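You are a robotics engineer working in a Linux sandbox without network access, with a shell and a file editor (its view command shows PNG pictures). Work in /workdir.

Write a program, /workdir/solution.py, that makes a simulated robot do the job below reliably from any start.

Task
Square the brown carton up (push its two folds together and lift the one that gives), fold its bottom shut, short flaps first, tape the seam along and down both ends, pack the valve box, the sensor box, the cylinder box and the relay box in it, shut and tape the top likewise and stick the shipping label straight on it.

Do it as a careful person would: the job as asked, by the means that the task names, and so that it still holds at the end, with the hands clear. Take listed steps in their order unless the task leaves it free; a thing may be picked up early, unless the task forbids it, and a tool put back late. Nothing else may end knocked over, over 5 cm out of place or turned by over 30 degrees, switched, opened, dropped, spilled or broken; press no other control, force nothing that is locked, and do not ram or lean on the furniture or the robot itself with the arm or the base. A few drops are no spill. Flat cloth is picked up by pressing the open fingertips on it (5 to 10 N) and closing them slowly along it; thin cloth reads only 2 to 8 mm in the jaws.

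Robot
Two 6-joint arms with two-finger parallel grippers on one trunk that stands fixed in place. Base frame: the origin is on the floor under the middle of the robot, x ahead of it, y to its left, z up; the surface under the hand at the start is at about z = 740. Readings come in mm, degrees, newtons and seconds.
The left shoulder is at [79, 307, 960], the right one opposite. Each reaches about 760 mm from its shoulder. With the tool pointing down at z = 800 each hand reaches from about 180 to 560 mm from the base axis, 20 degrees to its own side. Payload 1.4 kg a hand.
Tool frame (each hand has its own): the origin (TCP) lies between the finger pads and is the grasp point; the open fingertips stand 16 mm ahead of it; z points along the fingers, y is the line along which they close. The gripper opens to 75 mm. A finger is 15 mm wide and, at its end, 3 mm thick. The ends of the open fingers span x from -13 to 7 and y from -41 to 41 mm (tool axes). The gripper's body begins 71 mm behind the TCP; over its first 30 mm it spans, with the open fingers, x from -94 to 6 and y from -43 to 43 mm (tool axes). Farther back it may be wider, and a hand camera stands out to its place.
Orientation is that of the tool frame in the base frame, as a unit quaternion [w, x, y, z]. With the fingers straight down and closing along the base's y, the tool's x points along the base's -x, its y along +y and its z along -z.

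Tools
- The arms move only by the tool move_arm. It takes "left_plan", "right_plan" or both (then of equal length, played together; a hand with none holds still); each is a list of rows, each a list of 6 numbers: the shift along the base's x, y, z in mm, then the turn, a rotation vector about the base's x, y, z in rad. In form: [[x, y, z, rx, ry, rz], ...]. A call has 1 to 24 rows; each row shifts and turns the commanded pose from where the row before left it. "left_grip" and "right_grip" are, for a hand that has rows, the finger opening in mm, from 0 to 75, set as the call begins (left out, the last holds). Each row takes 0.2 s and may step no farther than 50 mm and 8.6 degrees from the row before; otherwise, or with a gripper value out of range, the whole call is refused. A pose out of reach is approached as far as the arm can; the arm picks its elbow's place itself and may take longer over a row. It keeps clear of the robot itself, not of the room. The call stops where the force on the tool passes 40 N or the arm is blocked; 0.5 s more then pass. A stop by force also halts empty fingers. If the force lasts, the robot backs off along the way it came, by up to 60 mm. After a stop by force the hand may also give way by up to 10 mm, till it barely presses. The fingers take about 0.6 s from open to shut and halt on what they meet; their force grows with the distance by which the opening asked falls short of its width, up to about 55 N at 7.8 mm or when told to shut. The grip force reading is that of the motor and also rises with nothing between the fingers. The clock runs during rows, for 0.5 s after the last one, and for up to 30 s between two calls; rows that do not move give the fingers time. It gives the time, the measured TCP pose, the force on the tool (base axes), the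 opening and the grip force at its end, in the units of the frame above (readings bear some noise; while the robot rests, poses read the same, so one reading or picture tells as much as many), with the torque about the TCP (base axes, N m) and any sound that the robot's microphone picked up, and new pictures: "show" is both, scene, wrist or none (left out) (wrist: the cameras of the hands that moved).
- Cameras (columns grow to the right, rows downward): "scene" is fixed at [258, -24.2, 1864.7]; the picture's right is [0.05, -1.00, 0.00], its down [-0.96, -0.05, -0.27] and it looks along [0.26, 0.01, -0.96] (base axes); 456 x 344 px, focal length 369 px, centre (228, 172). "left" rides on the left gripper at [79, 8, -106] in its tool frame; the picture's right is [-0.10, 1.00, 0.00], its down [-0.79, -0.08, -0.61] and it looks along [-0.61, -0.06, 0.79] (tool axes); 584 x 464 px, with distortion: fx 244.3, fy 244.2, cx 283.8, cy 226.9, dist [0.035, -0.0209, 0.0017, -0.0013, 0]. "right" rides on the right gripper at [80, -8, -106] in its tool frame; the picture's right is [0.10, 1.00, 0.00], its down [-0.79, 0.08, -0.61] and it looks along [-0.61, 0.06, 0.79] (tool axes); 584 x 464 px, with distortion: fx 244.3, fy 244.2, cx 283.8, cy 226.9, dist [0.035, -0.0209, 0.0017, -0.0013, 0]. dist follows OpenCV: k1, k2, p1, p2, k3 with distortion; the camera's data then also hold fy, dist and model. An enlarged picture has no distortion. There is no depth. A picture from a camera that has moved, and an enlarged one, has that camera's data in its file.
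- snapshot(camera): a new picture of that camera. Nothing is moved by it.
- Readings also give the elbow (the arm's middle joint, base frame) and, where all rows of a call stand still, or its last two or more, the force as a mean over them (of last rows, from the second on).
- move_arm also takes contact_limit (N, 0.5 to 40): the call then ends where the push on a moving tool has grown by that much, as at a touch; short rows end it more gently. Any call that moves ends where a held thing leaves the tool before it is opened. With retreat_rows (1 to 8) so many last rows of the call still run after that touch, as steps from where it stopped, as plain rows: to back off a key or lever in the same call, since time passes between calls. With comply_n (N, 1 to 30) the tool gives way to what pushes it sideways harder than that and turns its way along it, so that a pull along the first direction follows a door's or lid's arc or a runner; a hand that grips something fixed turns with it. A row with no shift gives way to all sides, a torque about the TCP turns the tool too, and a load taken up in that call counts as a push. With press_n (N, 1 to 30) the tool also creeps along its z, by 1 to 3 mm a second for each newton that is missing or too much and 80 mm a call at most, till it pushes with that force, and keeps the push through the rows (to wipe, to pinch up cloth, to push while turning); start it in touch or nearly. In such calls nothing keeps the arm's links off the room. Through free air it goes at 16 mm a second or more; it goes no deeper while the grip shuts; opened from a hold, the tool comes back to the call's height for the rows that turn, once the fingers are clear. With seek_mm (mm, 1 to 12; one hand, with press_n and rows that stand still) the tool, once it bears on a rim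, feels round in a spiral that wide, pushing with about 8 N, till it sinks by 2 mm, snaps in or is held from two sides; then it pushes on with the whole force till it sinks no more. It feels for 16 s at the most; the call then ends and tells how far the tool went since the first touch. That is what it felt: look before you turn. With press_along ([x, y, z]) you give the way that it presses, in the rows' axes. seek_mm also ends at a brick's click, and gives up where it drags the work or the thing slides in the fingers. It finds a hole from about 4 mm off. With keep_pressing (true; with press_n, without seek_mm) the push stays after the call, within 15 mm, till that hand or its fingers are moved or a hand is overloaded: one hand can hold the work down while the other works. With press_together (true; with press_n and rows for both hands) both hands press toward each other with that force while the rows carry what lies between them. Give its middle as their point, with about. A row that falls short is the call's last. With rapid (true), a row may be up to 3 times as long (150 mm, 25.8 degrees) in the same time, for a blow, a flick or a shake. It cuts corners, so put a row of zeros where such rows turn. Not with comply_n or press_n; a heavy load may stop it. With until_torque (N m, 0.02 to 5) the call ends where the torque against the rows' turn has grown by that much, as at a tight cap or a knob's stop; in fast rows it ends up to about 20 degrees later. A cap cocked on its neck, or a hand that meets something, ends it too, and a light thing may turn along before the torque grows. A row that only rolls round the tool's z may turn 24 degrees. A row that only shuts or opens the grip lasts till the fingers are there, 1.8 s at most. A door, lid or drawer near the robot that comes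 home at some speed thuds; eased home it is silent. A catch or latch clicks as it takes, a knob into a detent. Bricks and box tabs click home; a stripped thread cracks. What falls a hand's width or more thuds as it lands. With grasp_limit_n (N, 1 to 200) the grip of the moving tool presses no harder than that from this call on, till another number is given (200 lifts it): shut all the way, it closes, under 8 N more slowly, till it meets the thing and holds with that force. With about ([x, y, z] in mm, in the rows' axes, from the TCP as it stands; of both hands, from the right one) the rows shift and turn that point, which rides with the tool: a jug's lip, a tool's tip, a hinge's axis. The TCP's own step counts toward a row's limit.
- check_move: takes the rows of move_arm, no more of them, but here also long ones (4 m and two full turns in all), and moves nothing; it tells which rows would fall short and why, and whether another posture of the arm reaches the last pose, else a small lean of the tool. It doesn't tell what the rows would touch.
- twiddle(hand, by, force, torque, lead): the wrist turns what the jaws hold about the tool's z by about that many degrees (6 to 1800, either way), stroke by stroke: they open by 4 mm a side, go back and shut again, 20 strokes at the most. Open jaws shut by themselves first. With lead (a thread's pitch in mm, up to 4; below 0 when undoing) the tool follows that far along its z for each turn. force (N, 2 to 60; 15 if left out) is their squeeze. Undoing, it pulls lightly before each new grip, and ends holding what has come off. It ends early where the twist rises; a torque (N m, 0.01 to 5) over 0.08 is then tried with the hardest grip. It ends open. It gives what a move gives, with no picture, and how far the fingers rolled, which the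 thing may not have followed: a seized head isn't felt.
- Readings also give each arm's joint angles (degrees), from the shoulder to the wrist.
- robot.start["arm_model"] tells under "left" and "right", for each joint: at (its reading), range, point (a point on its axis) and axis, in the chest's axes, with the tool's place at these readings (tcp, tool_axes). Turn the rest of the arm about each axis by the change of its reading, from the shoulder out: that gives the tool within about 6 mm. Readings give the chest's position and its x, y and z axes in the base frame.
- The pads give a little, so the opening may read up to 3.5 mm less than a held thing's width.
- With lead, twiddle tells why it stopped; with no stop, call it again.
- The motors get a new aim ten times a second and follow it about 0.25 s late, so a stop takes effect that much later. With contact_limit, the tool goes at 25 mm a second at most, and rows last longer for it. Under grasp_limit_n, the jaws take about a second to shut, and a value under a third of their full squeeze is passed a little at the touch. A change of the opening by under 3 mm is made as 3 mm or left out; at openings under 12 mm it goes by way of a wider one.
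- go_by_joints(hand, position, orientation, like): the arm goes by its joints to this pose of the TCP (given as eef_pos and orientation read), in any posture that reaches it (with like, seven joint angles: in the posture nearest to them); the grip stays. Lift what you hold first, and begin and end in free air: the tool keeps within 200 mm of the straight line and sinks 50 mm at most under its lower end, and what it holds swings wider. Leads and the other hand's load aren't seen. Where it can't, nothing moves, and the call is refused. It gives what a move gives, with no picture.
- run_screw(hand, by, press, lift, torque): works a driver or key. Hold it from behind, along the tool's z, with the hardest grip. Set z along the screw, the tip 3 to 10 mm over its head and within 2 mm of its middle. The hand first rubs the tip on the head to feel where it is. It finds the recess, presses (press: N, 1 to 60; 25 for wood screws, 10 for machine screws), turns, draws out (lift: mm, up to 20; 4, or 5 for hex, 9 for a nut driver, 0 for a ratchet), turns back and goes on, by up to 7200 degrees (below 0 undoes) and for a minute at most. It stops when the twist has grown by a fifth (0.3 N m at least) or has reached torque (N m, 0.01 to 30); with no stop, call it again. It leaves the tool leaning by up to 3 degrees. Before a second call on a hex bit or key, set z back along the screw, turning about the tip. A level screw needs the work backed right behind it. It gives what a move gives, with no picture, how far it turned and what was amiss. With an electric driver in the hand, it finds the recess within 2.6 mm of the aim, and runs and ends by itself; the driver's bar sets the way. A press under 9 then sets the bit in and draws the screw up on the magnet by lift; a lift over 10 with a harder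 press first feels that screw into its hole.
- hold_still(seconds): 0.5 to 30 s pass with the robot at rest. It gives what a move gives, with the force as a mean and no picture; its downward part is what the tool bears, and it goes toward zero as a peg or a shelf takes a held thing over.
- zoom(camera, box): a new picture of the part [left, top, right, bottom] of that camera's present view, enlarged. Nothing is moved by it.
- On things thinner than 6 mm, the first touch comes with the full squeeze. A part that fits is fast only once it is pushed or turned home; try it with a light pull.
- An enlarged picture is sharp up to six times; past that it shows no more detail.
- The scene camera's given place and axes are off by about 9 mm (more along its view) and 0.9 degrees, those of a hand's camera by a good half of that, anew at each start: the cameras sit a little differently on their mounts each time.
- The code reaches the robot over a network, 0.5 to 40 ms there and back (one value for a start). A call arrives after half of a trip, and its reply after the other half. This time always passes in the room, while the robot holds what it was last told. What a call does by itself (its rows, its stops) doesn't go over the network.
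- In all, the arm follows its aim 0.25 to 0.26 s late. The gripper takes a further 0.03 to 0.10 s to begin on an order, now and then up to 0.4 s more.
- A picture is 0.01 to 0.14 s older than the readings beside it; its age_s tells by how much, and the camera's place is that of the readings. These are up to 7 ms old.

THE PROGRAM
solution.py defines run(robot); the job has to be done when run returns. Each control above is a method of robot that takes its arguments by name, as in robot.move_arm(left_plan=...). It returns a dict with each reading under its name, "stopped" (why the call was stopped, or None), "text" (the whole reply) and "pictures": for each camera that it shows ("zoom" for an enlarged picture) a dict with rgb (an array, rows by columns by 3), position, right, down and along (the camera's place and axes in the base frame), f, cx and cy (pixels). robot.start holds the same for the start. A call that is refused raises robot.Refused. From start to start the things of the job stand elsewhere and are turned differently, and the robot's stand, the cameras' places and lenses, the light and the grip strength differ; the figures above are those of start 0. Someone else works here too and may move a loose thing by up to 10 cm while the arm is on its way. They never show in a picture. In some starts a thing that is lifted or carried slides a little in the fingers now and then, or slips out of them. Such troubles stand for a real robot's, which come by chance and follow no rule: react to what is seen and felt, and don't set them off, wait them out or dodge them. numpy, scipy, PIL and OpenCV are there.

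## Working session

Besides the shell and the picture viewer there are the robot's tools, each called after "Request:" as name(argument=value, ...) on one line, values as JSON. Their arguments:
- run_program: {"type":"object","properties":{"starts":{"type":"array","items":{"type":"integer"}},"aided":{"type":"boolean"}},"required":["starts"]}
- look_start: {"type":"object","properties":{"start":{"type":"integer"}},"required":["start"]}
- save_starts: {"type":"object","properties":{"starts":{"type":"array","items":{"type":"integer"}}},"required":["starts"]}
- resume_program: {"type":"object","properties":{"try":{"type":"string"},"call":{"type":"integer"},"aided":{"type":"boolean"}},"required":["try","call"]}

Start 0 reads:
time: 0.0
left_eef_pos: [294.7, 410.7, 1000.9]
left_orientation: [-0.007, -0.002, 1.0, 0.008]
left_wrist_force: [0.0, -0.2, 0.3]
left_ft_torque: [0.02, 0.05, 0.02]
left_opening: 74.9
left_finger_force: 0.1
left_joint angles: [-21.0, 6.5, 0.0, 93.1, 80.8, 91.1, -20.9]
left_elbow: [107.0, 318.0, 1222.0]
right_eef_pos: [322.1, -229.0, 955.8]
right_orientation: [0.005, -0.001, 1.0, 0.007]
right_wrist_force: [-0.8, -0.1, 0.3]
right_ft_torque: [-0.01, -0.02, -0.02]
right_opening: 74.9
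right_finger_force: 0.0
right_joint angles: [12.7, 8.7, 0.0, 100.6, 69.9, 89.4, 12.6]
right_elbow: [118.0, -286.9, 1220.9]
chest position: [-0.1, -0.1, 960.1]
chest axes: [[1.0, 0.0, 0.0], [0.0, 1.0, 0.0], [0.0, 0.0, 1.0]]
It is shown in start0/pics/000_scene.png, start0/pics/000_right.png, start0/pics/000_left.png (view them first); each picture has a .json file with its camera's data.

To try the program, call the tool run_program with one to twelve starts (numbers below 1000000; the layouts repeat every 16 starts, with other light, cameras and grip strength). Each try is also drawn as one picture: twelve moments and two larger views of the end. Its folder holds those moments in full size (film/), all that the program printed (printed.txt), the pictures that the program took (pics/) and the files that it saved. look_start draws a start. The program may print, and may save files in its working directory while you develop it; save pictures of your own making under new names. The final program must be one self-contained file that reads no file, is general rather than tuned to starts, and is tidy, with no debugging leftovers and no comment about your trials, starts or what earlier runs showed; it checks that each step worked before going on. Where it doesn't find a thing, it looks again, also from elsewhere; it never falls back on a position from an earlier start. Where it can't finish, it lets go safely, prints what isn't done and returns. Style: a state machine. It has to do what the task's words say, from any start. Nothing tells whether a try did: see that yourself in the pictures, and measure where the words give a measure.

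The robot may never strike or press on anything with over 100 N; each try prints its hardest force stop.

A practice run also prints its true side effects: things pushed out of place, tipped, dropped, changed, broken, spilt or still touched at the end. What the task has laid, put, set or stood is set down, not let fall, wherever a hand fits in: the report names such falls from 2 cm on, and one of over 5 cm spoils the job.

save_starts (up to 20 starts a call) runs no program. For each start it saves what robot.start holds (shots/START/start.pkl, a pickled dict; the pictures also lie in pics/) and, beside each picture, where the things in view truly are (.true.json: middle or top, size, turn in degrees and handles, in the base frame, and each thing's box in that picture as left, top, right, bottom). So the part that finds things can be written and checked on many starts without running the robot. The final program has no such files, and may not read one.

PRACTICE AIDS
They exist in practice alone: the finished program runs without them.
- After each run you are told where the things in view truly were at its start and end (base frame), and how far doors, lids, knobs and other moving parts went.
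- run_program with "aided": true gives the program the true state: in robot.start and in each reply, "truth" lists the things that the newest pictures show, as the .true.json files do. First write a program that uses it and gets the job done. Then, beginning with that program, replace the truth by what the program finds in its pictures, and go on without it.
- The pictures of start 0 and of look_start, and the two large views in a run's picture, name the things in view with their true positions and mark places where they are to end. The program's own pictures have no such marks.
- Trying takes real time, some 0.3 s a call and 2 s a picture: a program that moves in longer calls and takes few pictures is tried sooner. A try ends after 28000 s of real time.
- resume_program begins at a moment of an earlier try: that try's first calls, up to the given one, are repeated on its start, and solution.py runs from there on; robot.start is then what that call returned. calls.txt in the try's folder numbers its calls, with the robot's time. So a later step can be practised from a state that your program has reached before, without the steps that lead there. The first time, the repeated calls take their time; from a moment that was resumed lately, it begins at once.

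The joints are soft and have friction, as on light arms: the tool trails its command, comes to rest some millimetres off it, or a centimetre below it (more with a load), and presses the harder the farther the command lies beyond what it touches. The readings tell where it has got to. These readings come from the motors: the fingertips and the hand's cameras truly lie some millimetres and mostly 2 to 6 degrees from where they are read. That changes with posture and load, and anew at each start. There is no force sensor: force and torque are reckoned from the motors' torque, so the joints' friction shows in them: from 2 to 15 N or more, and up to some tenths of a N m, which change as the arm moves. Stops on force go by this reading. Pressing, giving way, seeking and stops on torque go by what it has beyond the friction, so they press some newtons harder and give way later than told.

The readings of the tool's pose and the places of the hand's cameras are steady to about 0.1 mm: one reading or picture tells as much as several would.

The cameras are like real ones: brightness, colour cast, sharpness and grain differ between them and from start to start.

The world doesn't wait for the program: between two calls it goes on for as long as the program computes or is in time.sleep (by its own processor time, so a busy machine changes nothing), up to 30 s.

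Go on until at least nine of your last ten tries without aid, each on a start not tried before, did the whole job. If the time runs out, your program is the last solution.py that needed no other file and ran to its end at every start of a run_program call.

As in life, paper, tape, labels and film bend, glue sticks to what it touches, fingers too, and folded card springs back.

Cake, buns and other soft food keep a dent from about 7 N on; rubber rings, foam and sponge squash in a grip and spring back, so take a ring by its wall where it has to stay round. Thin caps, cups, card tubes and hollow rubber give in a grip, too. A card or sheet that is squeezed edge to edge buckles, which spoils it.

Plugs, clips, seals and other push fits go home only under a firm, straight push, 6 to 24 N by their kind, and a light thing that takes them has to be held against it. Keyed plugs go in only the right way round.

```bash
cd /workdir; ls -laR . | head -50; cat start0/pics/*.json; nproc; free -g; python3 --version
```

```text
.:
total 16
drwxr-xr-x  4 agent agent 4096 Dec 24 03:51 .
drwxr-xr-x 22 root  root  4096 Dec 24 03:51 ..
drwxr-xr-x  2 agent agent 4096 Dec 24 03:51 pics
drwxr-xr-x  3 agent agent 4096 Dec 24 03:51 start0

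./pics:
total 8
drwxr-xr-x 2 agent agent 4096 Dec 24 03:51 .
drwxr-xr-x 4 agent agent 4096 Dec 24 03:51 ..

./start0:
total 12
drwxr-xr-x 3 agent agent 4096 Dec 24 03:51 .
drwxr-xr-x 4 agent agent 4096 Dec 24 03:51 ..
drwxr-xr-x 2 agent agent 4096 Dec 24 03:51 pics

./start0/pics:
total 972
drwxr-xr-x 2 agent agent   4096 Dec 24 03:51 .
drwxr-xr-x 3 agent agent   4096 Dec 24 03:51 ..
-rw-r--r-- 1 agent agent    271 Jan  1  1970 000_left.json
-rw-r--r-- 1 agent agent 345590 Jan  1  1970 000_left.png
-rw-r--r-- 1 agent agent    275 Jan  1  1970 000_right.json
-rw-r--r-- 1 agent agent 357625 Jan  1  1970 000_right.png
-rw-r--r-- 1 agent agent    196 Jan  1  1970 000_scene.json
-rw-r--r-- 1 agent agent 265324 Jan  1  1970 000_scene.png
{"position": [216.8, 417.6, 1108.1], "right": [0.0964, 0.9953, 0.0141], "down": [0.7955, -0.0856, 0.6], "along": [0.5983, -0.0465, -0.7999], "f": 244.3, "cx": 283.8, "cy": 226.9, "fy": 244.2, "dist": [0.035, -0.0209, 0.0017, -0.0013, 0], "model": "radial", "age_s": 0.04}{"position": [241.4, -238.4, 1059.4], "right": [-0.0983, 0.9951, 0.0116], "down": [0.7804, 0.0699, 0.6215], "along": [0.6177, 0.0701, -0.7833], "f": 244.3, "cx": 283.8, "cy": 226.9, "fy": 244.2, "dist": [0.035, -0.0209, 0.0017, -0.0013, 0], "model": "radial", "age_s": 0.022}{"position": [258.0, -24.2, 1864.7], "right": [0.0516, -0.9987, 0.0], "down": [-0.9629, -0.0498, -0.2653], "along": [0.2649, 0.0137, -0.9642], "f": 369.2, "cx": 228.0, "cy": 172.0, "age_s": 0.131}2
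               total        used        free      shared  buff/cache   available
Mem:               3           0           3           0           0           3
Swap:              0           0           0
Python 3.13.15
```

View /workdir/start0/pics/000_scene.png

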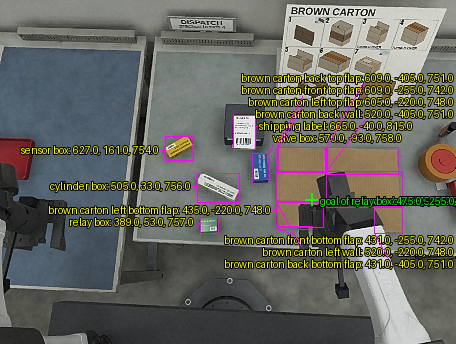

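View /workdir/start0/pics/000_left.png

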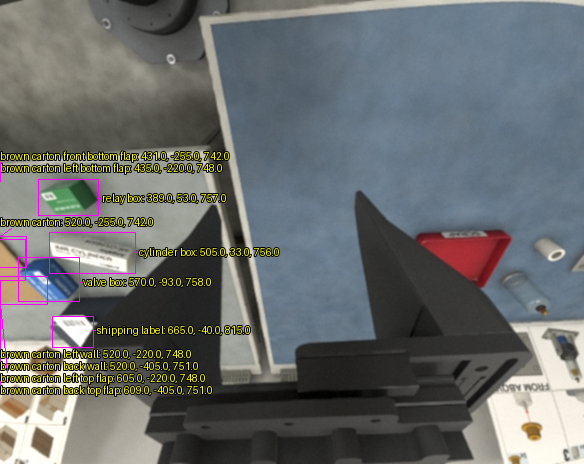

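View /workdir/start0/pics/000_right.png

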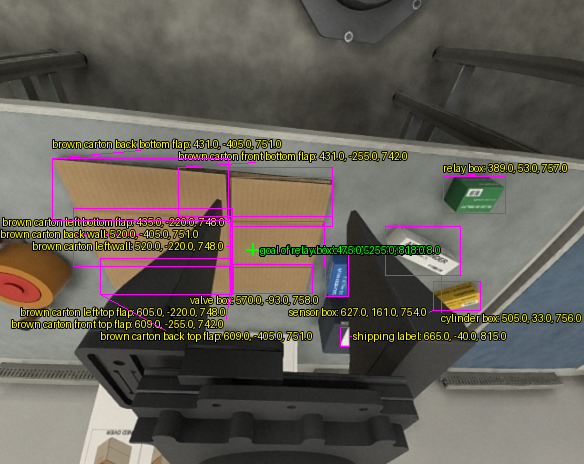

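Request:
save_starts(starts=[0,1,2,3,4,5,6,7,8,9,10,11,12,13,14,15])

```text
shots/0: start.pkl, pics/000_scene.true.json, pics/000_right.true.json, pics/000_left.true.json
shots/1: start.pkl, pics/000_scene.true.json, pics/000_right.true.json, pics/000_left.true.json
shots/2: start.pkl, pics/000_scene.true.json, pics/000_right.true.json, pics/000_left.true.json
shots/3: start.pkl, pics/000_scene.true.json, pics/000_right.true.json, pics/000_left.true.json
shots/4: start.pkl, pics/000_scene.true.json, pics/000_right.true.json, pics/000_left.true.json
shots/5: start.pkl, pics/000_scene.true.json, pics/000_right.true.json, pics/000_left.true.json
shots/6: start.pkl, pics/000_scene.true.json, pics/000_right.true.json, pics/000_left.true.json
shots/7: start.pkl, pics/000_scene.true.json, pics/000_right.true.json, pics/000_left.true.json
shots/8: start.pkl, pics/000_scene.true.json, pics/000_right.true.json, pics/000_left.true.json
shots/9: start.pkl, pics/000_scene.true.json, pics/000_right.true.json, pics/000_left.true.json
shots/10: start.pkl, pics/000_scene.true.json, pics/000_right.true.json, pics/000_left.true.json
shots/11: start.pkl, pics/000_scene.true.json, pics/000_right.true.json, pics/000_left.true.json
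shots/12: start.pkl, pics/000_scene.true.json, pics/000_right.true.json, pics/000_left.true.json
shots/13: start.pkl, pics/000_scene.true.json, pics/000_right.true.json, pics/000_left.true.json
shots/14: start.pkl, pics/000_scene.true.json, pics/000_right.true.json, pics/000_left.true.json
shots/15: start.pkl, pics/000_scene.true.json, pics/000_right.true.json, pics/000_left.true.json
```

```bash
cd /workdir; ls -la shots/0 shots/0/pics; cat shots/0/pics/000_scene.true.json; echo; python3 -c "
import pickle
d=pickle.load(open('shots/0/start.pkl','rb'))
for k,v in d.items():
    if k=='pictures':
        for c,p in v.items():
            print(c,{kk:(vv if kk!='rgb' else vv.shape) for kk,vv in p.items()})
    else: print(k,v)
"; pip list 2>/dev/null
```

```text
shots/0:
total 2068
drwxr-xr-x  3 agent agent    4096 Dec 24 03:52 .
drwxr-xr-x 18 agent agent    4096 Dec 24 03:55 ..
drwxr-xr-x  2 agent agent    4096 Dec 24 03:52 pics
-rw-r--r--  1 agent agent 2101341 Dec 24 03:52 start.pkl

shots/0/pics:
total 948
drwxr-xr-x 2 agent agent   4096 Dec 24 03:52 .
drwxr-xr-x 3 agent agent   4096 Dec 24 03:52 ..
-rw-r--r-- 1 agent agent    271 Jan  1  1970 000_left.json
-rw-r--r-- 1 agent agent 335870 Jan  1  1970 000_left.png
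-rw-r--r-- 1 agent agent   3021 Jan  1  1970 000_left.true.json
-rw-r--r-- 1 agent agent    275 Jan  1  1970 000_right.json
-rw-r--r-- 1 agent agent 350123 Jan  1  1970 000_right.png
-rw-r--r-- 1 agent agent   3090 Jan  1  1970 000_right.true.json
-rw-r--r-- 1 agent agent    196 Jan  1  1970 000_scene.json
-rw-r--r-- 1 agent agent 249142 Jan  1  1970 000_scene.png
-rw-r--r-- 1 agent agent   3092 Jan  1  1970 000_scene.true.json
{"time_s": 0.0, "things": [{"name": "brown carton", "centre": [520.0, -255.0, 742.0], "size": [220.0, 101.0, 4.0], "yaw": -90.0, "tilt": 0, "foot_top_z": [740.0, 743.0]}, {"name": "valve box", "centre": [570.0, -93.0, 758.0], "size": [85.0, 45.0, 36.0], "yaw": -175.0, "tilt": 0, "foot_top_z": [740.0, 776.0], "box": [252, 153, 269, 183]}, {"name": "brown carton inside", "top": [475.0, -255.0, 818.0], "size": [208.0, 138.0], "yaw": -90.0}, {"name": "sensor box", "centre": [627.0, 161.0, 754.0], "size": [80.0, 36.0, 28.0], "yaw": 123.0, "tilt": 0, "foot_top_z": [740.0, 768.0], "box": [165, 136, 193, 160]}, {"name": "cylinder box", "centre": [505.0, 33.0, 756.0], "size": [125.0, 34.0, 32.0], "yaw": 67.0, "tilt": 0, "foot_top_z": [740.0, 772.0], "box": [197, 173, 239, 202]}, {"name": "relay box", "centre": [389.0, 53.0, 757.0], "size": [50.0, 40.0, 34.0], "yaw": -84.0, "tilt": 0, "foot_top_z": [740.0, 774.0], "box": [200, 217, 218, 233]}, {"name": "shipping label", "centre": [665.0, -40.0, 815.0], "size": [64.0, 104.0, 0.0], "yaw": -90.0, "tilt": 0, "foot_top_z": [814.0, 816.0], "box": [233, 115, 255, 149]}, {"name": "brown carton left bottom flap", "centre": [435.0, -220.0, 748.0], "handles": [[405.0, -244.0, 749.0]], "moves": "turns", "axis": [0.0, -1.0, 0.03], "pivot": [473.0, -220.0, 748.0], "now": 0.0, "shut_open": [90.0, 0.0], "box": [277, 201, 323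, 227]}, {"name": "brown carton front bottom flap", "centre": [431.0, -255.0, 742.0], "handles": [[401.0, -219.0, 742.0]], "moves": "turns", "axis": [0.0, 1.0, 0.0], "pivot": [469.0, -255.0, 742.0], "now": 0.0, "shut_open": [90.0, 0.0], "box": [277, 226, 312, 229]}, {"name": "brown carton left wall", "centre": [520.0, -220.0, 748.0], "moves": "turns", "axis": [-1.0, 0.0, 0.0], "pivot": [520.0, -295.0, 749.0], "now": 2.0, "shut_open": [90.0, 0.0], "box": [276, 171, 326, 202]}, {"name": "brown carton back bottom flap", "centre": [431.0, -405.0, 751.0], "handles": [[401.0, -441.0, 751.0]], "moves": "turns", "axis": [0.0, -1.0, 0.0], "pivot": [469.0, -405.0, 751.0], "now": 0.0, "shut_open": [90.0, 0.0], "box": [374, 206, 402, 233]}, {"name": "brown carton back wall", "centre": [520.0, -405.0, 751.0], "moves": "turns", "axis": [-1.0, 0.0, 0.0], "pivot": [520.0, -515.0, 749.0], "now": 178.0, "shut_open": [90.0, 0.0], "box": [326, 171, 402, 207]}, {"name": "brown carton left top flap", "centre": [605.0, -220.0, 748.0], "handles": [[635.0, -220.0, 748.0]], "moves": "turns", "axis": [0.0, 1.0, -0.03], "pivot": [567.0, -220.0, 748.0], "now": 0.0, "shut_open": [90.0, 0.0], "box": [278, 147, 325, 172]}, {"name": "brown carton front top flap", "centre": [609.0, -255.0, 742.0], "handles": [[639.0, -255.0, 742.0]], "moves": "turns", "axis": [0.0, -1.0, 0.0], "pivot": [571.0, -255.0, 742.0], "now": 0.0, "shut_open": [90.0, 0.0], "box": [277, 147, 327, 172]}, {"name": "brown carton back top flap", "centre": [609.0, -405.0, 751.0], "handles": [[639.0, -405.0, 751.0]], "moves": "turns", "axis": [0.0, 1.0, 0.0], "pivot": [571.0, -405.0, 751.0], "now": 0.0, "shut_open": [90.0, 0.0], "box": [326, 147, 398, 174]}]}
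stopped None
text time: 0.0
left_eef_pos: [294.7, 410.7, 1000.9]
left_orientation: [-0.007, -0.002, 1.0, 0.008]
left_wrist_force: [0.0, -0.2, 0.3]
left_ft_torque: [0.02, 0.05, 0.02]
left_opening: 74.9
left_finger_force: 0.1
left_joint angles: [-21.0, 6.5, 0.0, 93.1, 80.8, 91.1, -20.9]
left_elbow: [107.0, 318.0, 1222.0]
right_eef_pos: [322.1, -229.0, 955.8]
right_orientation: [0.005, -0.001, 1.0, 0.007]
right_wrist_force: [-0.8, -0.1, 0.3]
right_ft_torque: [-0.01, -0.02, -0.02]
right_opening: 74.9
right_finger_force: 0.0
right_joint angles: [12.7, 8.7, 0.0, 100.6, 69.9, 89.4, 12.6]
right_elbow: [118.0, -286.9, 1220.9]
chest position: [-0.1, -0.1, 960.1]
chest axes: [[1.0, 0.0, 0.0], [0.0, 1.0, 0.0], [0.0, 0.0, 1.0]]
time 0.0
left_eef_pos [294.7, 410.7, 1000.9]
left_orientation [-0.007, -0.002, 1.0, 0.008]
left_wrist_force [0.0, -0.2, 0.3]
left_ft_torque [0.02, 0.05, 0.02]
left_opening 74.9
left_finger_force 0.1
left_joint angles [-21.0, 6.5, 0.0, 93.1, 80.8, 91.1, -20.9]
left_elbow [107.0, 318.0, 1222.0]
right_eef_pos [322.1, -229.0, 955.8]
right_orientation [0.005, -0.001, 1.0, 0.007]
right_wrist_force [-0.8, -0.1, 0.3]
right_ft_torque [-0.01, -0.02, -0.02]
right_opening 74.9
right_finger_force 0.0
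right_joint angles [12.7, 8.7, 0.0, 100.6, 69.9, 89.4, 12.6]
right_elbow [118.0, -286.9, 1220.9]
chest position [-0.1, -0.1, 960.1]
chest axes [[1.0, 0.0, 0.0], [0.0, 1.0, 0.0], [0.0, 0.0, 1.0]]
scene {'position': array([ 258. ,  -24.2, 1864.7]), 'right': array([ 0.0516, -0.9987,  0.    ]), 'down': array([-0.9629, -0.0498, -0.2653]), 'along': array([ 0.2649,  0.0137, -0.9642]), 'f': 369.2, 'cx': 228.0, 'cy': 172.0, 'age_s': 0.131, 'rgb': (344, 456, 3)}
right {'position': array([ 241.4, -238.4, 1059.4]), 'right': array([-0.0983,  0.9951,  0.0116]), 'down': array([0.7804, 0.0699, 0.6215]), 'along': array([ 0.6177,  0.0701, -0.7833]), 'f': 244.3, 'cx': 283.8, 'cy': 226.9, 'fy': 244.2, 'dist': array([ 0.035 , -0.0209,  0.0017, -0.0013,  0.    ]), 'model': 'radial', 'age_s': 0.022, 'rgb': (464, 584, 3)}
left {'position': array([ 216.8,  417.6, 1108.1]), 'right': array([0.0964, 0.9953, 0.0141]), 'down': array([ 0.7955, -0.0856,  0.6   ]), 'along': array([ 0.5983, -0.0465, -0.7999]), 'f': 244.3, 'cx': 283.8, 'cy': 226.9, 'fy': 244.2, 'dist': array([ 0.035 , -0.0209,  0.0017, -0.0013,  0.    ]), 'model': 'radial', 'age_s': 0.04, 'rgb': (464, 584, 3)}
arm_model {'left': {'at': [-21.05, 6.55, 0.0, 93.08, 80.8, 91.15, -20.89], 'range': [[-148.0, 173.0], [-88.0, 118.0], [0.0, 0.0], [2.0, 175.0], [-88.0, 88.0], [2.0, 178.0], [-118.0, 118.0]], 'point': [[60.0, 300.0, -40.9], [78.7, 307.2, 0.0], [78.7, 307.2, 0.0], [106.8, 318.0, 262.3], [341.6, 408.3, 280.5], [377.9, 422.3, 206.2], [340.5, 408.7, 171.2]], 'axis': [[0.0, 0.0, -1.0], [-0.3591, 0.9333, 0.0], [0.0, 0.0, 0.0], [-0.3591, 0.9333, 0.0], [-0.3591, 0.9333, 0.0], [0.9333, 0.3591, -0.0074], [0.0141, -0.0161, 0.9998]], 'slides': [False, False, False, False, False, False, False], 'tcp': [294.7, 410.7, 40.8], 'tool_axes': [[-0.9999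, -0.0027, 0.0141], [-0.0025, 0.9999, 0.0161], [-0.0141, 0.0161, -0.9998]]}, 'right': {'at': [12.74, 8.7, 0.0, 100.65, 69.89, 89.38, 12.62], 'range': [[-148.0, 173.0], [-88.0, 118.0], [0.0, 0.0], [2.0, 175.0], [-88.0, 88.0], [2.0, 178.0], [-118.0, 118.0]], 'point': [[60.0, -300.0, -40.9], [79.5, -295.6, 0.0], [79.5, -295.6, 0.0], [118.5, -286.8, 261.0], [363.3, -231.4, 236.4], [402.8, -222.5, 162.9], [364.7, -230.7, 127.1]], 'axis': [[0.0, 0.0, 1.0], [-0.2205, 0.9754, 0.0], [0.0, 0.0, 0.0], [-0.2205, 0.9754, 0.0], [-0.2205, 0.9754, 0.0], [-0.9753, -0.2205, -0.0132], [0.0105, 0.0135, -0.9999]], 'slides': [False, False, False, False, False, False, False], 'tcp': [322.0, -229.1, -4.3], 'tool_axes': [[-0.9999, -0.002, -0.0106], [-0.0021, 0.9999, 0.0135], [0.0105, 0.0135, -0.9999]]}}
```

```bash
cd /workdir; mkdir -p v; python3 -c "
from PIL import Image
ims=[Image.open(f'shots/{i}/pics/000_scene.png') for i in range(16)]
W,H=ims[0].size
m=Image.new('RGB',(W*4,H*4))
for i,im in enumerate(ims): m.paste(im,((i%4)*W,(i//4)*H))
m.save('v/all.png')
"
cat > solution.py <<'E'
import numpy as np
def run(robot):
    print([a for a in dir(robot) if not a.startswith('_')])
    r=robot.zoom(camera='scene',box=[270,0,456,110])
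    print({k:v for k,v in r.items() if k!='pictures'})
    print({k:(v if k!='rgb' else v.shape) for k,v in r['pictures']['zoom'].items()})
    r=robot.zoom(camera='scene',box=[276,0,366,60])
    r=robot.zoom(camera='scene',box=[356,0,446,60])
    r=robot.zoom(camera='scene',box=[276,45,366,115])
    r=robot.zoom(camera='scene',box=[346,45,436,115])
    r=robot.zoom(camera='scene',box=[386,125,456,200])
    r=robot.zoom(camera='scene',box=[205,95,285,165])
    r=robot.move_arm(right_plan=[[5,-35,5,0,0,0]]*10,show='both')
    print(r['text'])
    print({k:v for k,v in r.items() if k not in('pictures','text')})
E
```

```text
(no output)
```

View /workdir/v/all.png

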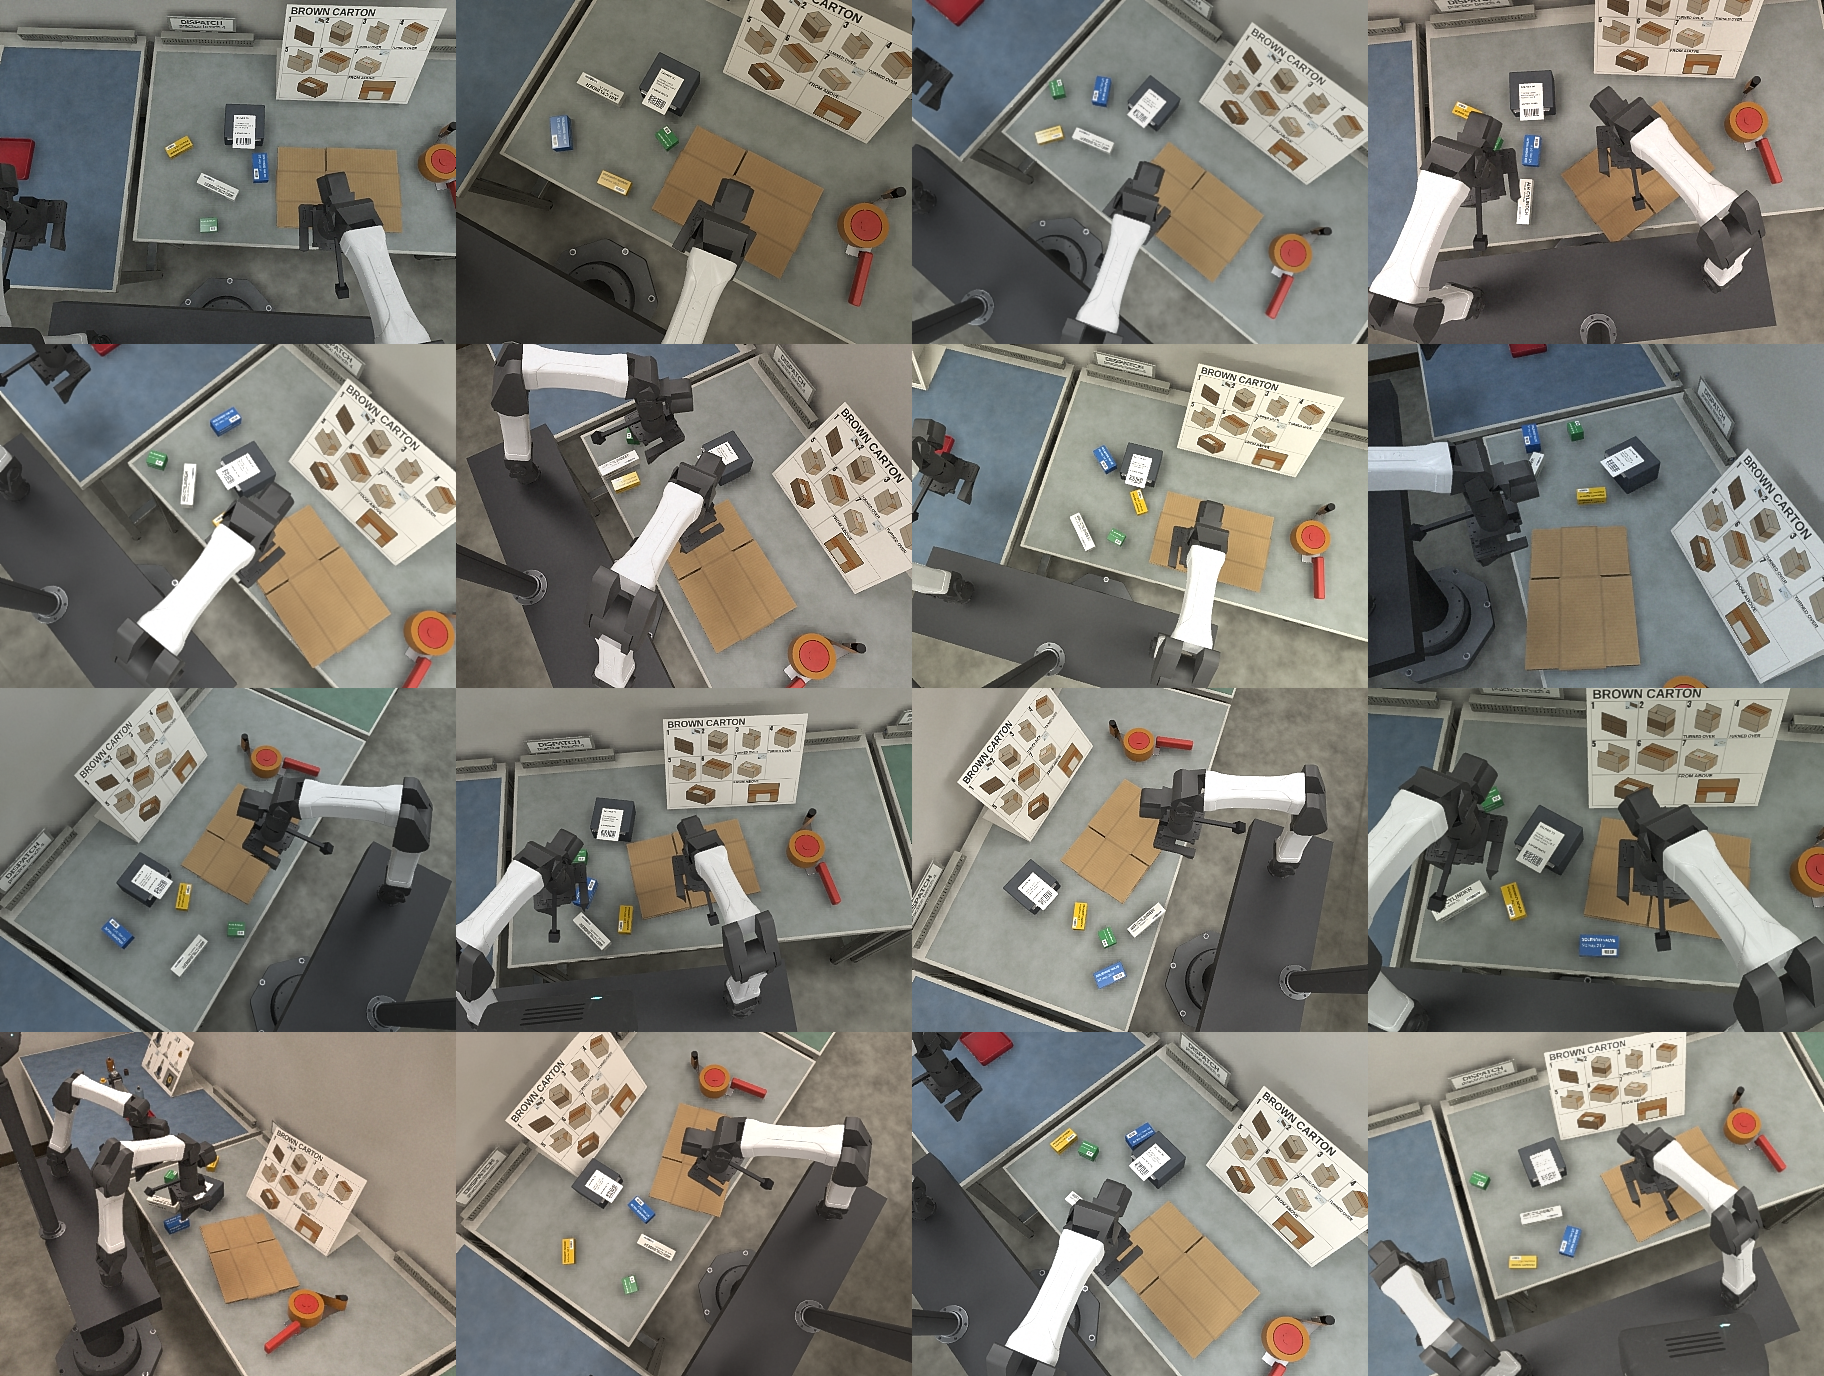

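Request:
run_program(starts=[0], aided=true)

```text
start 0: the program ran to its end; ended at 2 s after 8 calls; force stops 0; side effects: none; picture: runs/002_start0/film.png
truly, at the start (base frame, mm): brown carton middle [520.0, -255.0, 742.0], turned -90.0 degrees; valve box middle [570.0, -93.0, 758.0], turned -175.0 degrees; brown carton inside top [475.0, -255.0, 818.0], turned -90.0 degrees; sensor box middle [627.0, 161.0, 754.0], turned 123.0 degrees; cylinder box middle [505.0, 33.0, 756.0], turned 67.0 degrees; relay box middle [389.0, 53.0, 757.0], turned -84.0 degrees; shipping label middle [665.0, -40.0, 815.0], turned -90.0 degrees; brown carton left bottom flap middle [435.0, -220.0, 748.0], turned to 0.0 degrees (shut 90.0, open 0.0); brown carton front bottom flap middle [431.0, -255.0, 742.0], turned to 0.0 degrees (shut 90.0, open 0.0); brown carton left wall middle [520.0, -220.0, 748.0], turned to 2.0 degrees (shut 90.0, open 0.0); brown carton back bottom flap middle [431.0, -405.0, 751.0], turned to 0.0 degrees (shut 90.0, open 0.0); brown carton back wall middle [520.0, -405.0, 751.0], turned to 178.0 degrees (shut 90.0, open 0.0); brown carton left top flap middle [605.0, -220.0, 748.0], turned to 0.0 degrees (shut 90.0, open 0.0); brown carton front top flap middle [609.0, -255.0, 742.0], turned to 0.0 degrees (shut 90.0, open 0.0); brown carton back top flap middle [609.0, -405.0, 751.0], turned to 0.0 degrees (shut 90.0, open 0.0)
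truly, at the end (base frame, mm): brown carton middle [520.0, -255.0, 742.0], turned -90.0 degrees; valve box middle [570.0, -93.0, 758.0], turned -175.0 degrees; brown carton inside top [475.0, -255.0, 818.0], turned -90.0 degrees; sensor box middle [627.0, 161.0, 754.0], turned 123.0 degrees; cylinder box middle [505.0, 33.0, 756.0], turned 67.0 degrees; relay box middle [389.0, 53.0, 757.0], turned -84.0 degrees; shipping label middle [665.0, -40.0, 815.0], turned -90.0 degrees; brown carton back bottom flap middle [431.0, -405.0, 751.0], turned to 0.0 degrees (shut 90.0, open 0.0); brown carton back wall middle [520.0, -405.0, 751.0], turned to 178.0 degrees (shut 90.0, open 0.0); red tape gun middle [569.0, -646.0, 769.0], turned 10.0 degrees; brown carton back top flap middle [609.0, -405.0, 751.0], turned to 0.0 degrees (shut 90.0, open 0.0); brown carton front bottom flap middle [431.0, -255.0, 742.0], turned to 0.0 degrees (shut 90.0, open 0.0); brown carton left bottom flap middle [435.0, -220.0, 748.0], turned to 0.0 degrees (shut 90.0, open 0.0); brown carton left wall middle [520.0, -220.0, 748.0], turned to 2.0 degrees (shut 90.0, open 0.0); brown carton front top flap middle [609.0, -255.0, 742.0], turned to 0.0 degrees (shut 90.0, open 0.0)
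truly, parts that move: brown carton left bottom flap turns from 90 (shut) to 0 (open) degrees: 0 at the start, 0 to 0 on the way, 0 at the end; brown carton front bottom flap turns from 90 (shut) to 0 (open) degrees: 0 at the start, 0 to 0 on the way, 0 at the end; brown carton left wall turns from 90 (shut) to 0 (open) degrees: 2 at the start, 2 to 2 on the way, 2 at the end; brown carton back bottom flap turns from 90 (shut) to 0 (open) degrees: 0 at the start, 0 to 0 on the way, 0 at the end; brown carton back wall turns from 90 (shut) to 0 (open) degrees: 178 at the start, 178 to 178 on the way, 178 at the end; brown carton left top flap turns from 90 (shut) to 0 (open) degrees: 0 at the start, 0 to 0 on the way, 0 at the end; brown carton front top flap turns from 90 (shut) to 0 (open) degrees: 0 at the start, 0 to 0 on the way, 0 at the end; brown carton back top flap turns from 90 (shut) to 0 (open) degrees: 0 at the start, 0 to 0 on the way, 0 at the end
 {'name': 'valve box', 'centre': [570.0, -93.0, 758.0], 'size': [85.0, 45.0, 36.0], 'yaw': -175.0, 'tilt': 0, 'foot_top_z': [740.0, 776.0]}, {'name': 'brown carton inside', 'top': [475.0, -255.0, 818.0], 'size': [208.0, 138.0], 'yaw': -90.0}, {'name': 'sensor box', 'centre': [627.0, 161.0, 754.0], 'size': [80.0, 36.0, 28.0], 'yaw': 123.0, 'tilt': 0, 'foot_top_z': [740.0, 768.0]}, {'name': 'cylinder box', 'centre': [505.0, 33.0, 756.0], 'size': [125.0, 34.0, 32.0], 'yaw': 67.0, 'tilt': 0, 'foot_top_z': [740.0, 772.0]}, {'name': 'relay box', 'centre': [389.0, 53.0, 757.0], 'size': [50.0, 40.0, 34.0], 'yaw': -84.0, 'tilt': 0, 'foot_top_z': [740.0, 774.0]}, {'name': 'shipping label', 'centre': [665.0, -40.0, 815.0], 'size': [64.0, 104.0, 0.0], 'yaw': -90.0, 'tilt': 0, 'foot_top_z': [814.0, 816.0]}, {'name': 'brown carton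 back bottom flap', 'centre': [431.0, -405.0, 751.0], 'handles': [[401.0, -441.0, 751.0]], 'moves': 'turns', 'axis': [0.0, -1.0, 0.0], 'pivot': [469.0, -405.0, 751.0], 'now': 0.0, 'shut_open': [90.0, 0.0]}, {'name': 'brown carton back wall', 'centre': [520.0, -405.0, 751.0], 'moves': 'turns', 'axis': [-1.0, 0.0, 0.0], 'pivot': [520.0, -515.0, 749.0], 'now': 178.0, 'shut_open': [90.0, 0.0]}, {'name': 'red tape gun', 'centre': [569.0, -646.0, 769.0], 'size': [307.0, 125.0, 58.0], 'yaw': 10.0, 'tilt': 0, 'foot_top_z': [740.0, 798.0], 'handles': [[480.0, -679.0, 769.0]]}, {'name': 'brown carton back top flap', 'centre': [609.0, -405.0, 751.0], 'handles': [[639.0, -405.0, 751.0]], 'moves': 'turns', 'axis': [0.0, 1.0, 0.0], 'pivot': [571.0, -405.0, 751.0], 'now': 0.0, 'shut_open': [90.0, 0.0]}, {'name': 'brown carton front bottom flap', 'centre': [431.0, -255.0, 742.0], 'handles': [[401.0, -219.0, 742.0]], 'moves': 'turns', 'axis': [0.0, 1.0, 0.0], 'pivot': [469.0, -255.0, 742.0], 'now': 0.0, 'shut_open': [90.0, 0.0]}, {'name': 'brown carton left bottom flap', 'centre': [435.0, -220.0, 748.0], 'handles': [[405.0, -244.0, 749.0]], 'moves': 'turns', 'axis': [0.0, -1.0, 0.03], 'pivot': [473.0, -220.0, 748.0], 'now': 0.0, 'shut_open': [90.0, 0.0]}, {'name': 'brown carton left wall', 'centre': [520.0, -220.0, 748.0], 'moves': 'turns', 'axis': [-1.0, 0.0, 0.0], 'pivot': [520.0, -295.0, 749.0], 'now': 2.0, 'shut_open': [90.0, 0.0]}, {'name': 'brown carton front top flap', 'centre': [609.0, -255.0, 742.0], 'handles': [[639.0, -255.0, 742.0]], 'moves': 'turns', 'axis': [0.0, -1.0, 0.0], 'pivot': [571.0, -255.0, 742.0], 'now': 0.0, 'shut_open': [90.0, 0.0]}]}
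```

```bash
cd /workdir; ls -R runs | head -60; cat runs/002_start0/calls.txt; head -c 2500 runs/002_start0/printed.txt
```

```text
runs:
002_start0

runs/002_start0:
calls.txt
film
film.png
pics
printed.txt
solution.py

runs/002_start0/film:
00_0s.png
01_0s.png
02_0s.png
03_2s.png
04_2s.png
05_2s.png
06_2s.png
07_2s.png
08_2s.png
09_2s.png
10_2s.png
11_2s.png

runs/002_start0/pics:
000_left.json
000_left.png
000_right.json
000_right.png
000_scene.json
000_scene.png
001_zoom.json
001_zoom.png
002_zoom.json
002_zoom.png
003_zoom.json
003_zoom.png
004_zoom.json
004_zoom.png
005_zoom.json
005_zoom.png
006_zoom.json
006_zoom.png
007_zoom.json
007_zoom.png
008_right.json
008_right.png
008_scene.json
008_scene.png
1 0.1 s zoom
2 0.1 s zoom
3 0.1 s zoom
4 0.1 s zoom
5 0.1 s zoom
6 0.1 s zoom
7 0.1 s zoom
8 2.4 s move_arm
['Refused', 'start']
{'stopped': None, 'text': '2.45 times; it has an f, cx and cy of its own', '2.45 times; it has an f, cx and cy of its own': '', 'truth': [{'name': 'brown carton', 'centre': [520.0, -255.0, 742.0], 'size': [220.0, 101.0, 4.0], 'yaw': -90.0, 'tilt': 0, 'foot_top_z': [740.0, 743.0]}, {'name': 'valve box', 'centre': [570.0, -93.0, 758.0], 'size': [85.0, 45.0, 36.0], 'yaw': -175.0, 'tilt': 0, 'foot_top_z': [740.0, 776.0]}, {'name': 'brown carton inside', 'top': [475.0, -255.0, 818.0], 'size': [208.0, 138.0], 'yaw': -90.0}, {'name': 'sensor box', 'centre': [627.0, 161.0, 754.0], 'size': [80.0, 36.0, 28.0], 'yaw': 123.0, 'tilt': 0, 'foot_top_z': [740.0, 768.0]}, {'name': 'cylinder box', 'centre': [505.0, 33.0, 756.0], 'size': [125.0, 34.0, 32.0], 'yaw': 67.0, 'tilt': 0, 'foot_top_z': [740.0, 772.0]}, {'name': 'relay box', 'centre': [389.0, 53.0, 757.0], 'size': [50.0, 40.0, 34.0], 'yaw': -84.0, 'tilt': 0, 'foot_top_z': [740.0, 774.0]}, {'name':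 'shipping label', 'centre': [665.0, -40.0, 815.0], 'size': [64.0, 104.0, 0.0], 'yaw': -90.0, 'tilt': 0, 'foot_top_z': [814.0, 816.0]}, {'name': 'brown carton left bottom flap', 'centre': [435.0, -220.0, 748.0], 'handles': [[405.0, -244.0, 749.0]], 'moves': 'turns', 'axis': [0.0, -1.0, 0.03], 'pivot': [473.0, -220.0, 748.0], 'now': 0.0, 'shut_open': [90.0, 0.0]}, {'name': 'brown carton front bottom flap', 'centre': [431.0, -255.0, 742.0], 'handles': [[401.0, -219.0, 742.0]], 'moves': 'turns', 'axis': [0.0, 1.0, 0.0], 'pivot': [469.0, -255.0, 742.0], 'now': 0.0, 'shut_open': [90.0, 0.0]}, {'name': 'brown carton left wall', 'centre': [520.0, -220.0, 748.0], 'moves': 'turns', 'axis': [-1.0, 0.0, 0.0], 'pivot': [520.0, -295.0, 749.0], 'now': 2.0, 'shut_open': [90.0, 0.0]}, {'name': 'brown carton back bottom flap', 'centre': [431.0, -405.0, 751.0], 'handles': [[401.0, -441.0, 751.0]], 'moves': 'turns', 'axis': [0.0, -1.0, 0.0], 'pivot': [469.0, -405.0, 751.0], 'now': 0.0, 'shut_open': [90.0, 0.0]}, {'name': 'brown carton back wall', 'centre': [520.0, -405.0, 751.0], 'moves': 'turns', 'axis': [-1.0, 0.0, 0.0], 'pivot': [520.0, -515.0, 749.0], 'now': 178.0, 'shut_open': [90.0, 0.0]}, {'name': 'brown carton left top flap', 'centre': [605.0, -220.0, 748.0], 'handles': [[635.0, -220.0, 748.0]], 'moves': 'turns', 'axis': [0.0, 1.0, -0.03], 'pivot': [567.0, -220.0, 748.0], 'now': 0.0, 'shut_open': [90.0, 0.0]}, {'name': 'brown carton front top flap', 'centre': [609.0, -255.0, 742.0], 'handles': [[639.0, -255.0, 742
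```

View /workdir/runs/002_start0/film.png

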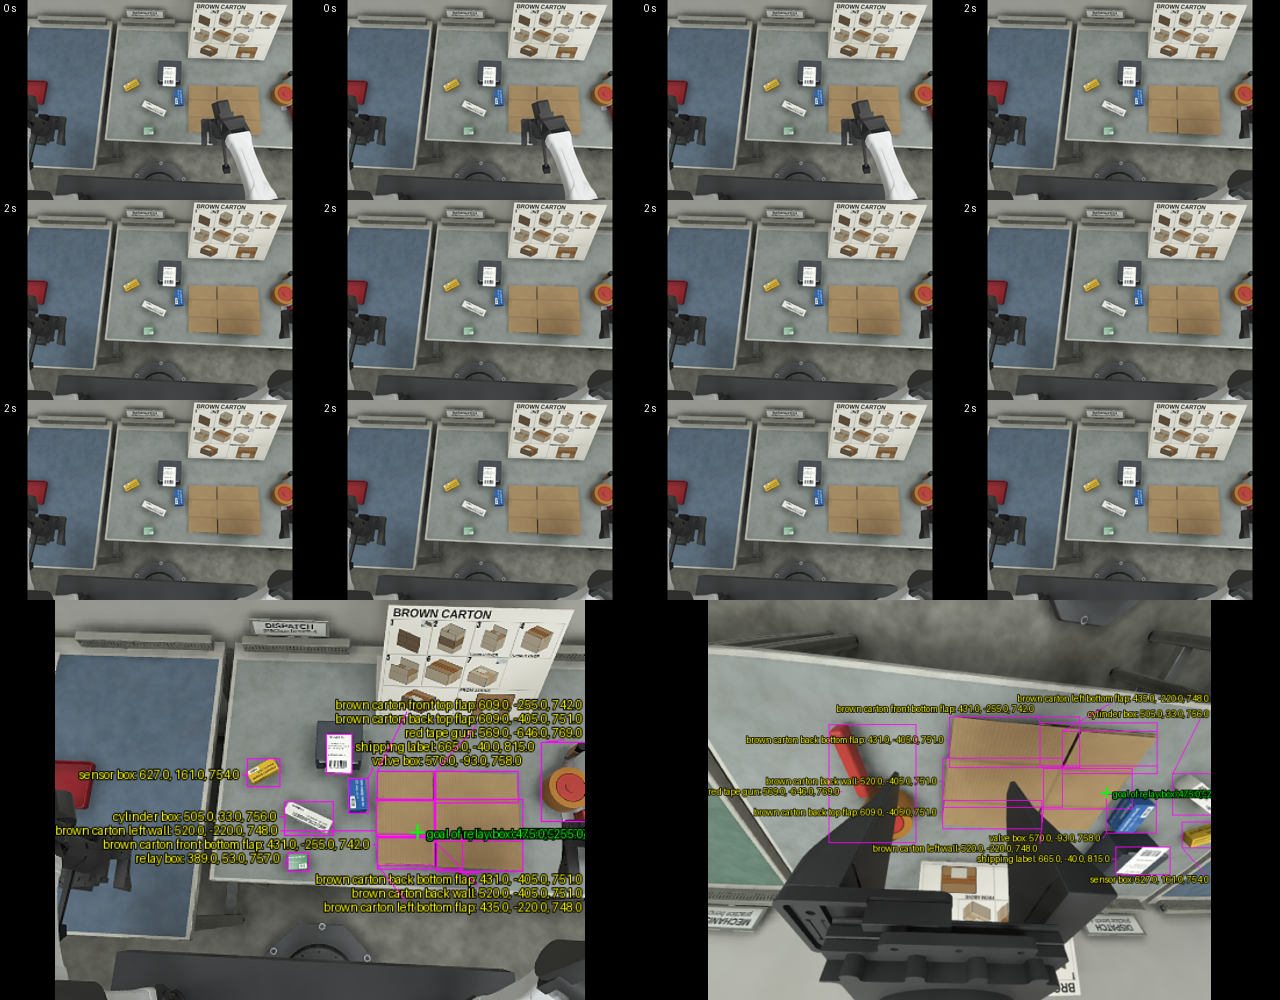

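```bash
cd /workdir; cat > mont.py <<'E'
import sys
from PIL import Image, ImageDraw
import os
def mont(out, files, cols=2, scale=1.0):
    ims=[Image.open(f).convert('RGB') for f in files]
    if scale!=1: ims=[i.resize((int(i.width*scale),int(i.height*scale)),Image.LANCZOS) for i in ims]
    W=max(i.width for i in ims);H=max(i.height for i in ims)
    rows=(len(ims)+cols-1)//cols
    m=Image.new('RGB',(W*cols,H*rows))
    for k,i in enumerate(ims):
        m.paste(i,((k%cols)*W,(k//cols)*H))
        ImageDraw.Draw(m).text(((k%cols)*W+2,(k//cols)*H+2),os.path.basename(files[k])[:-4],fill=(255,255,0))
    m.save(out)
if __name__=='__main__':
    mont(sys.argv[1],sys.argv[4:],int(sys.argv[2]),float(sys.argv[3]))
E
python3 mont.py v/a.png 3 1.4 runs/002_start0/pics/00[2-7]_zoom.png
```

```text
(no output)
```

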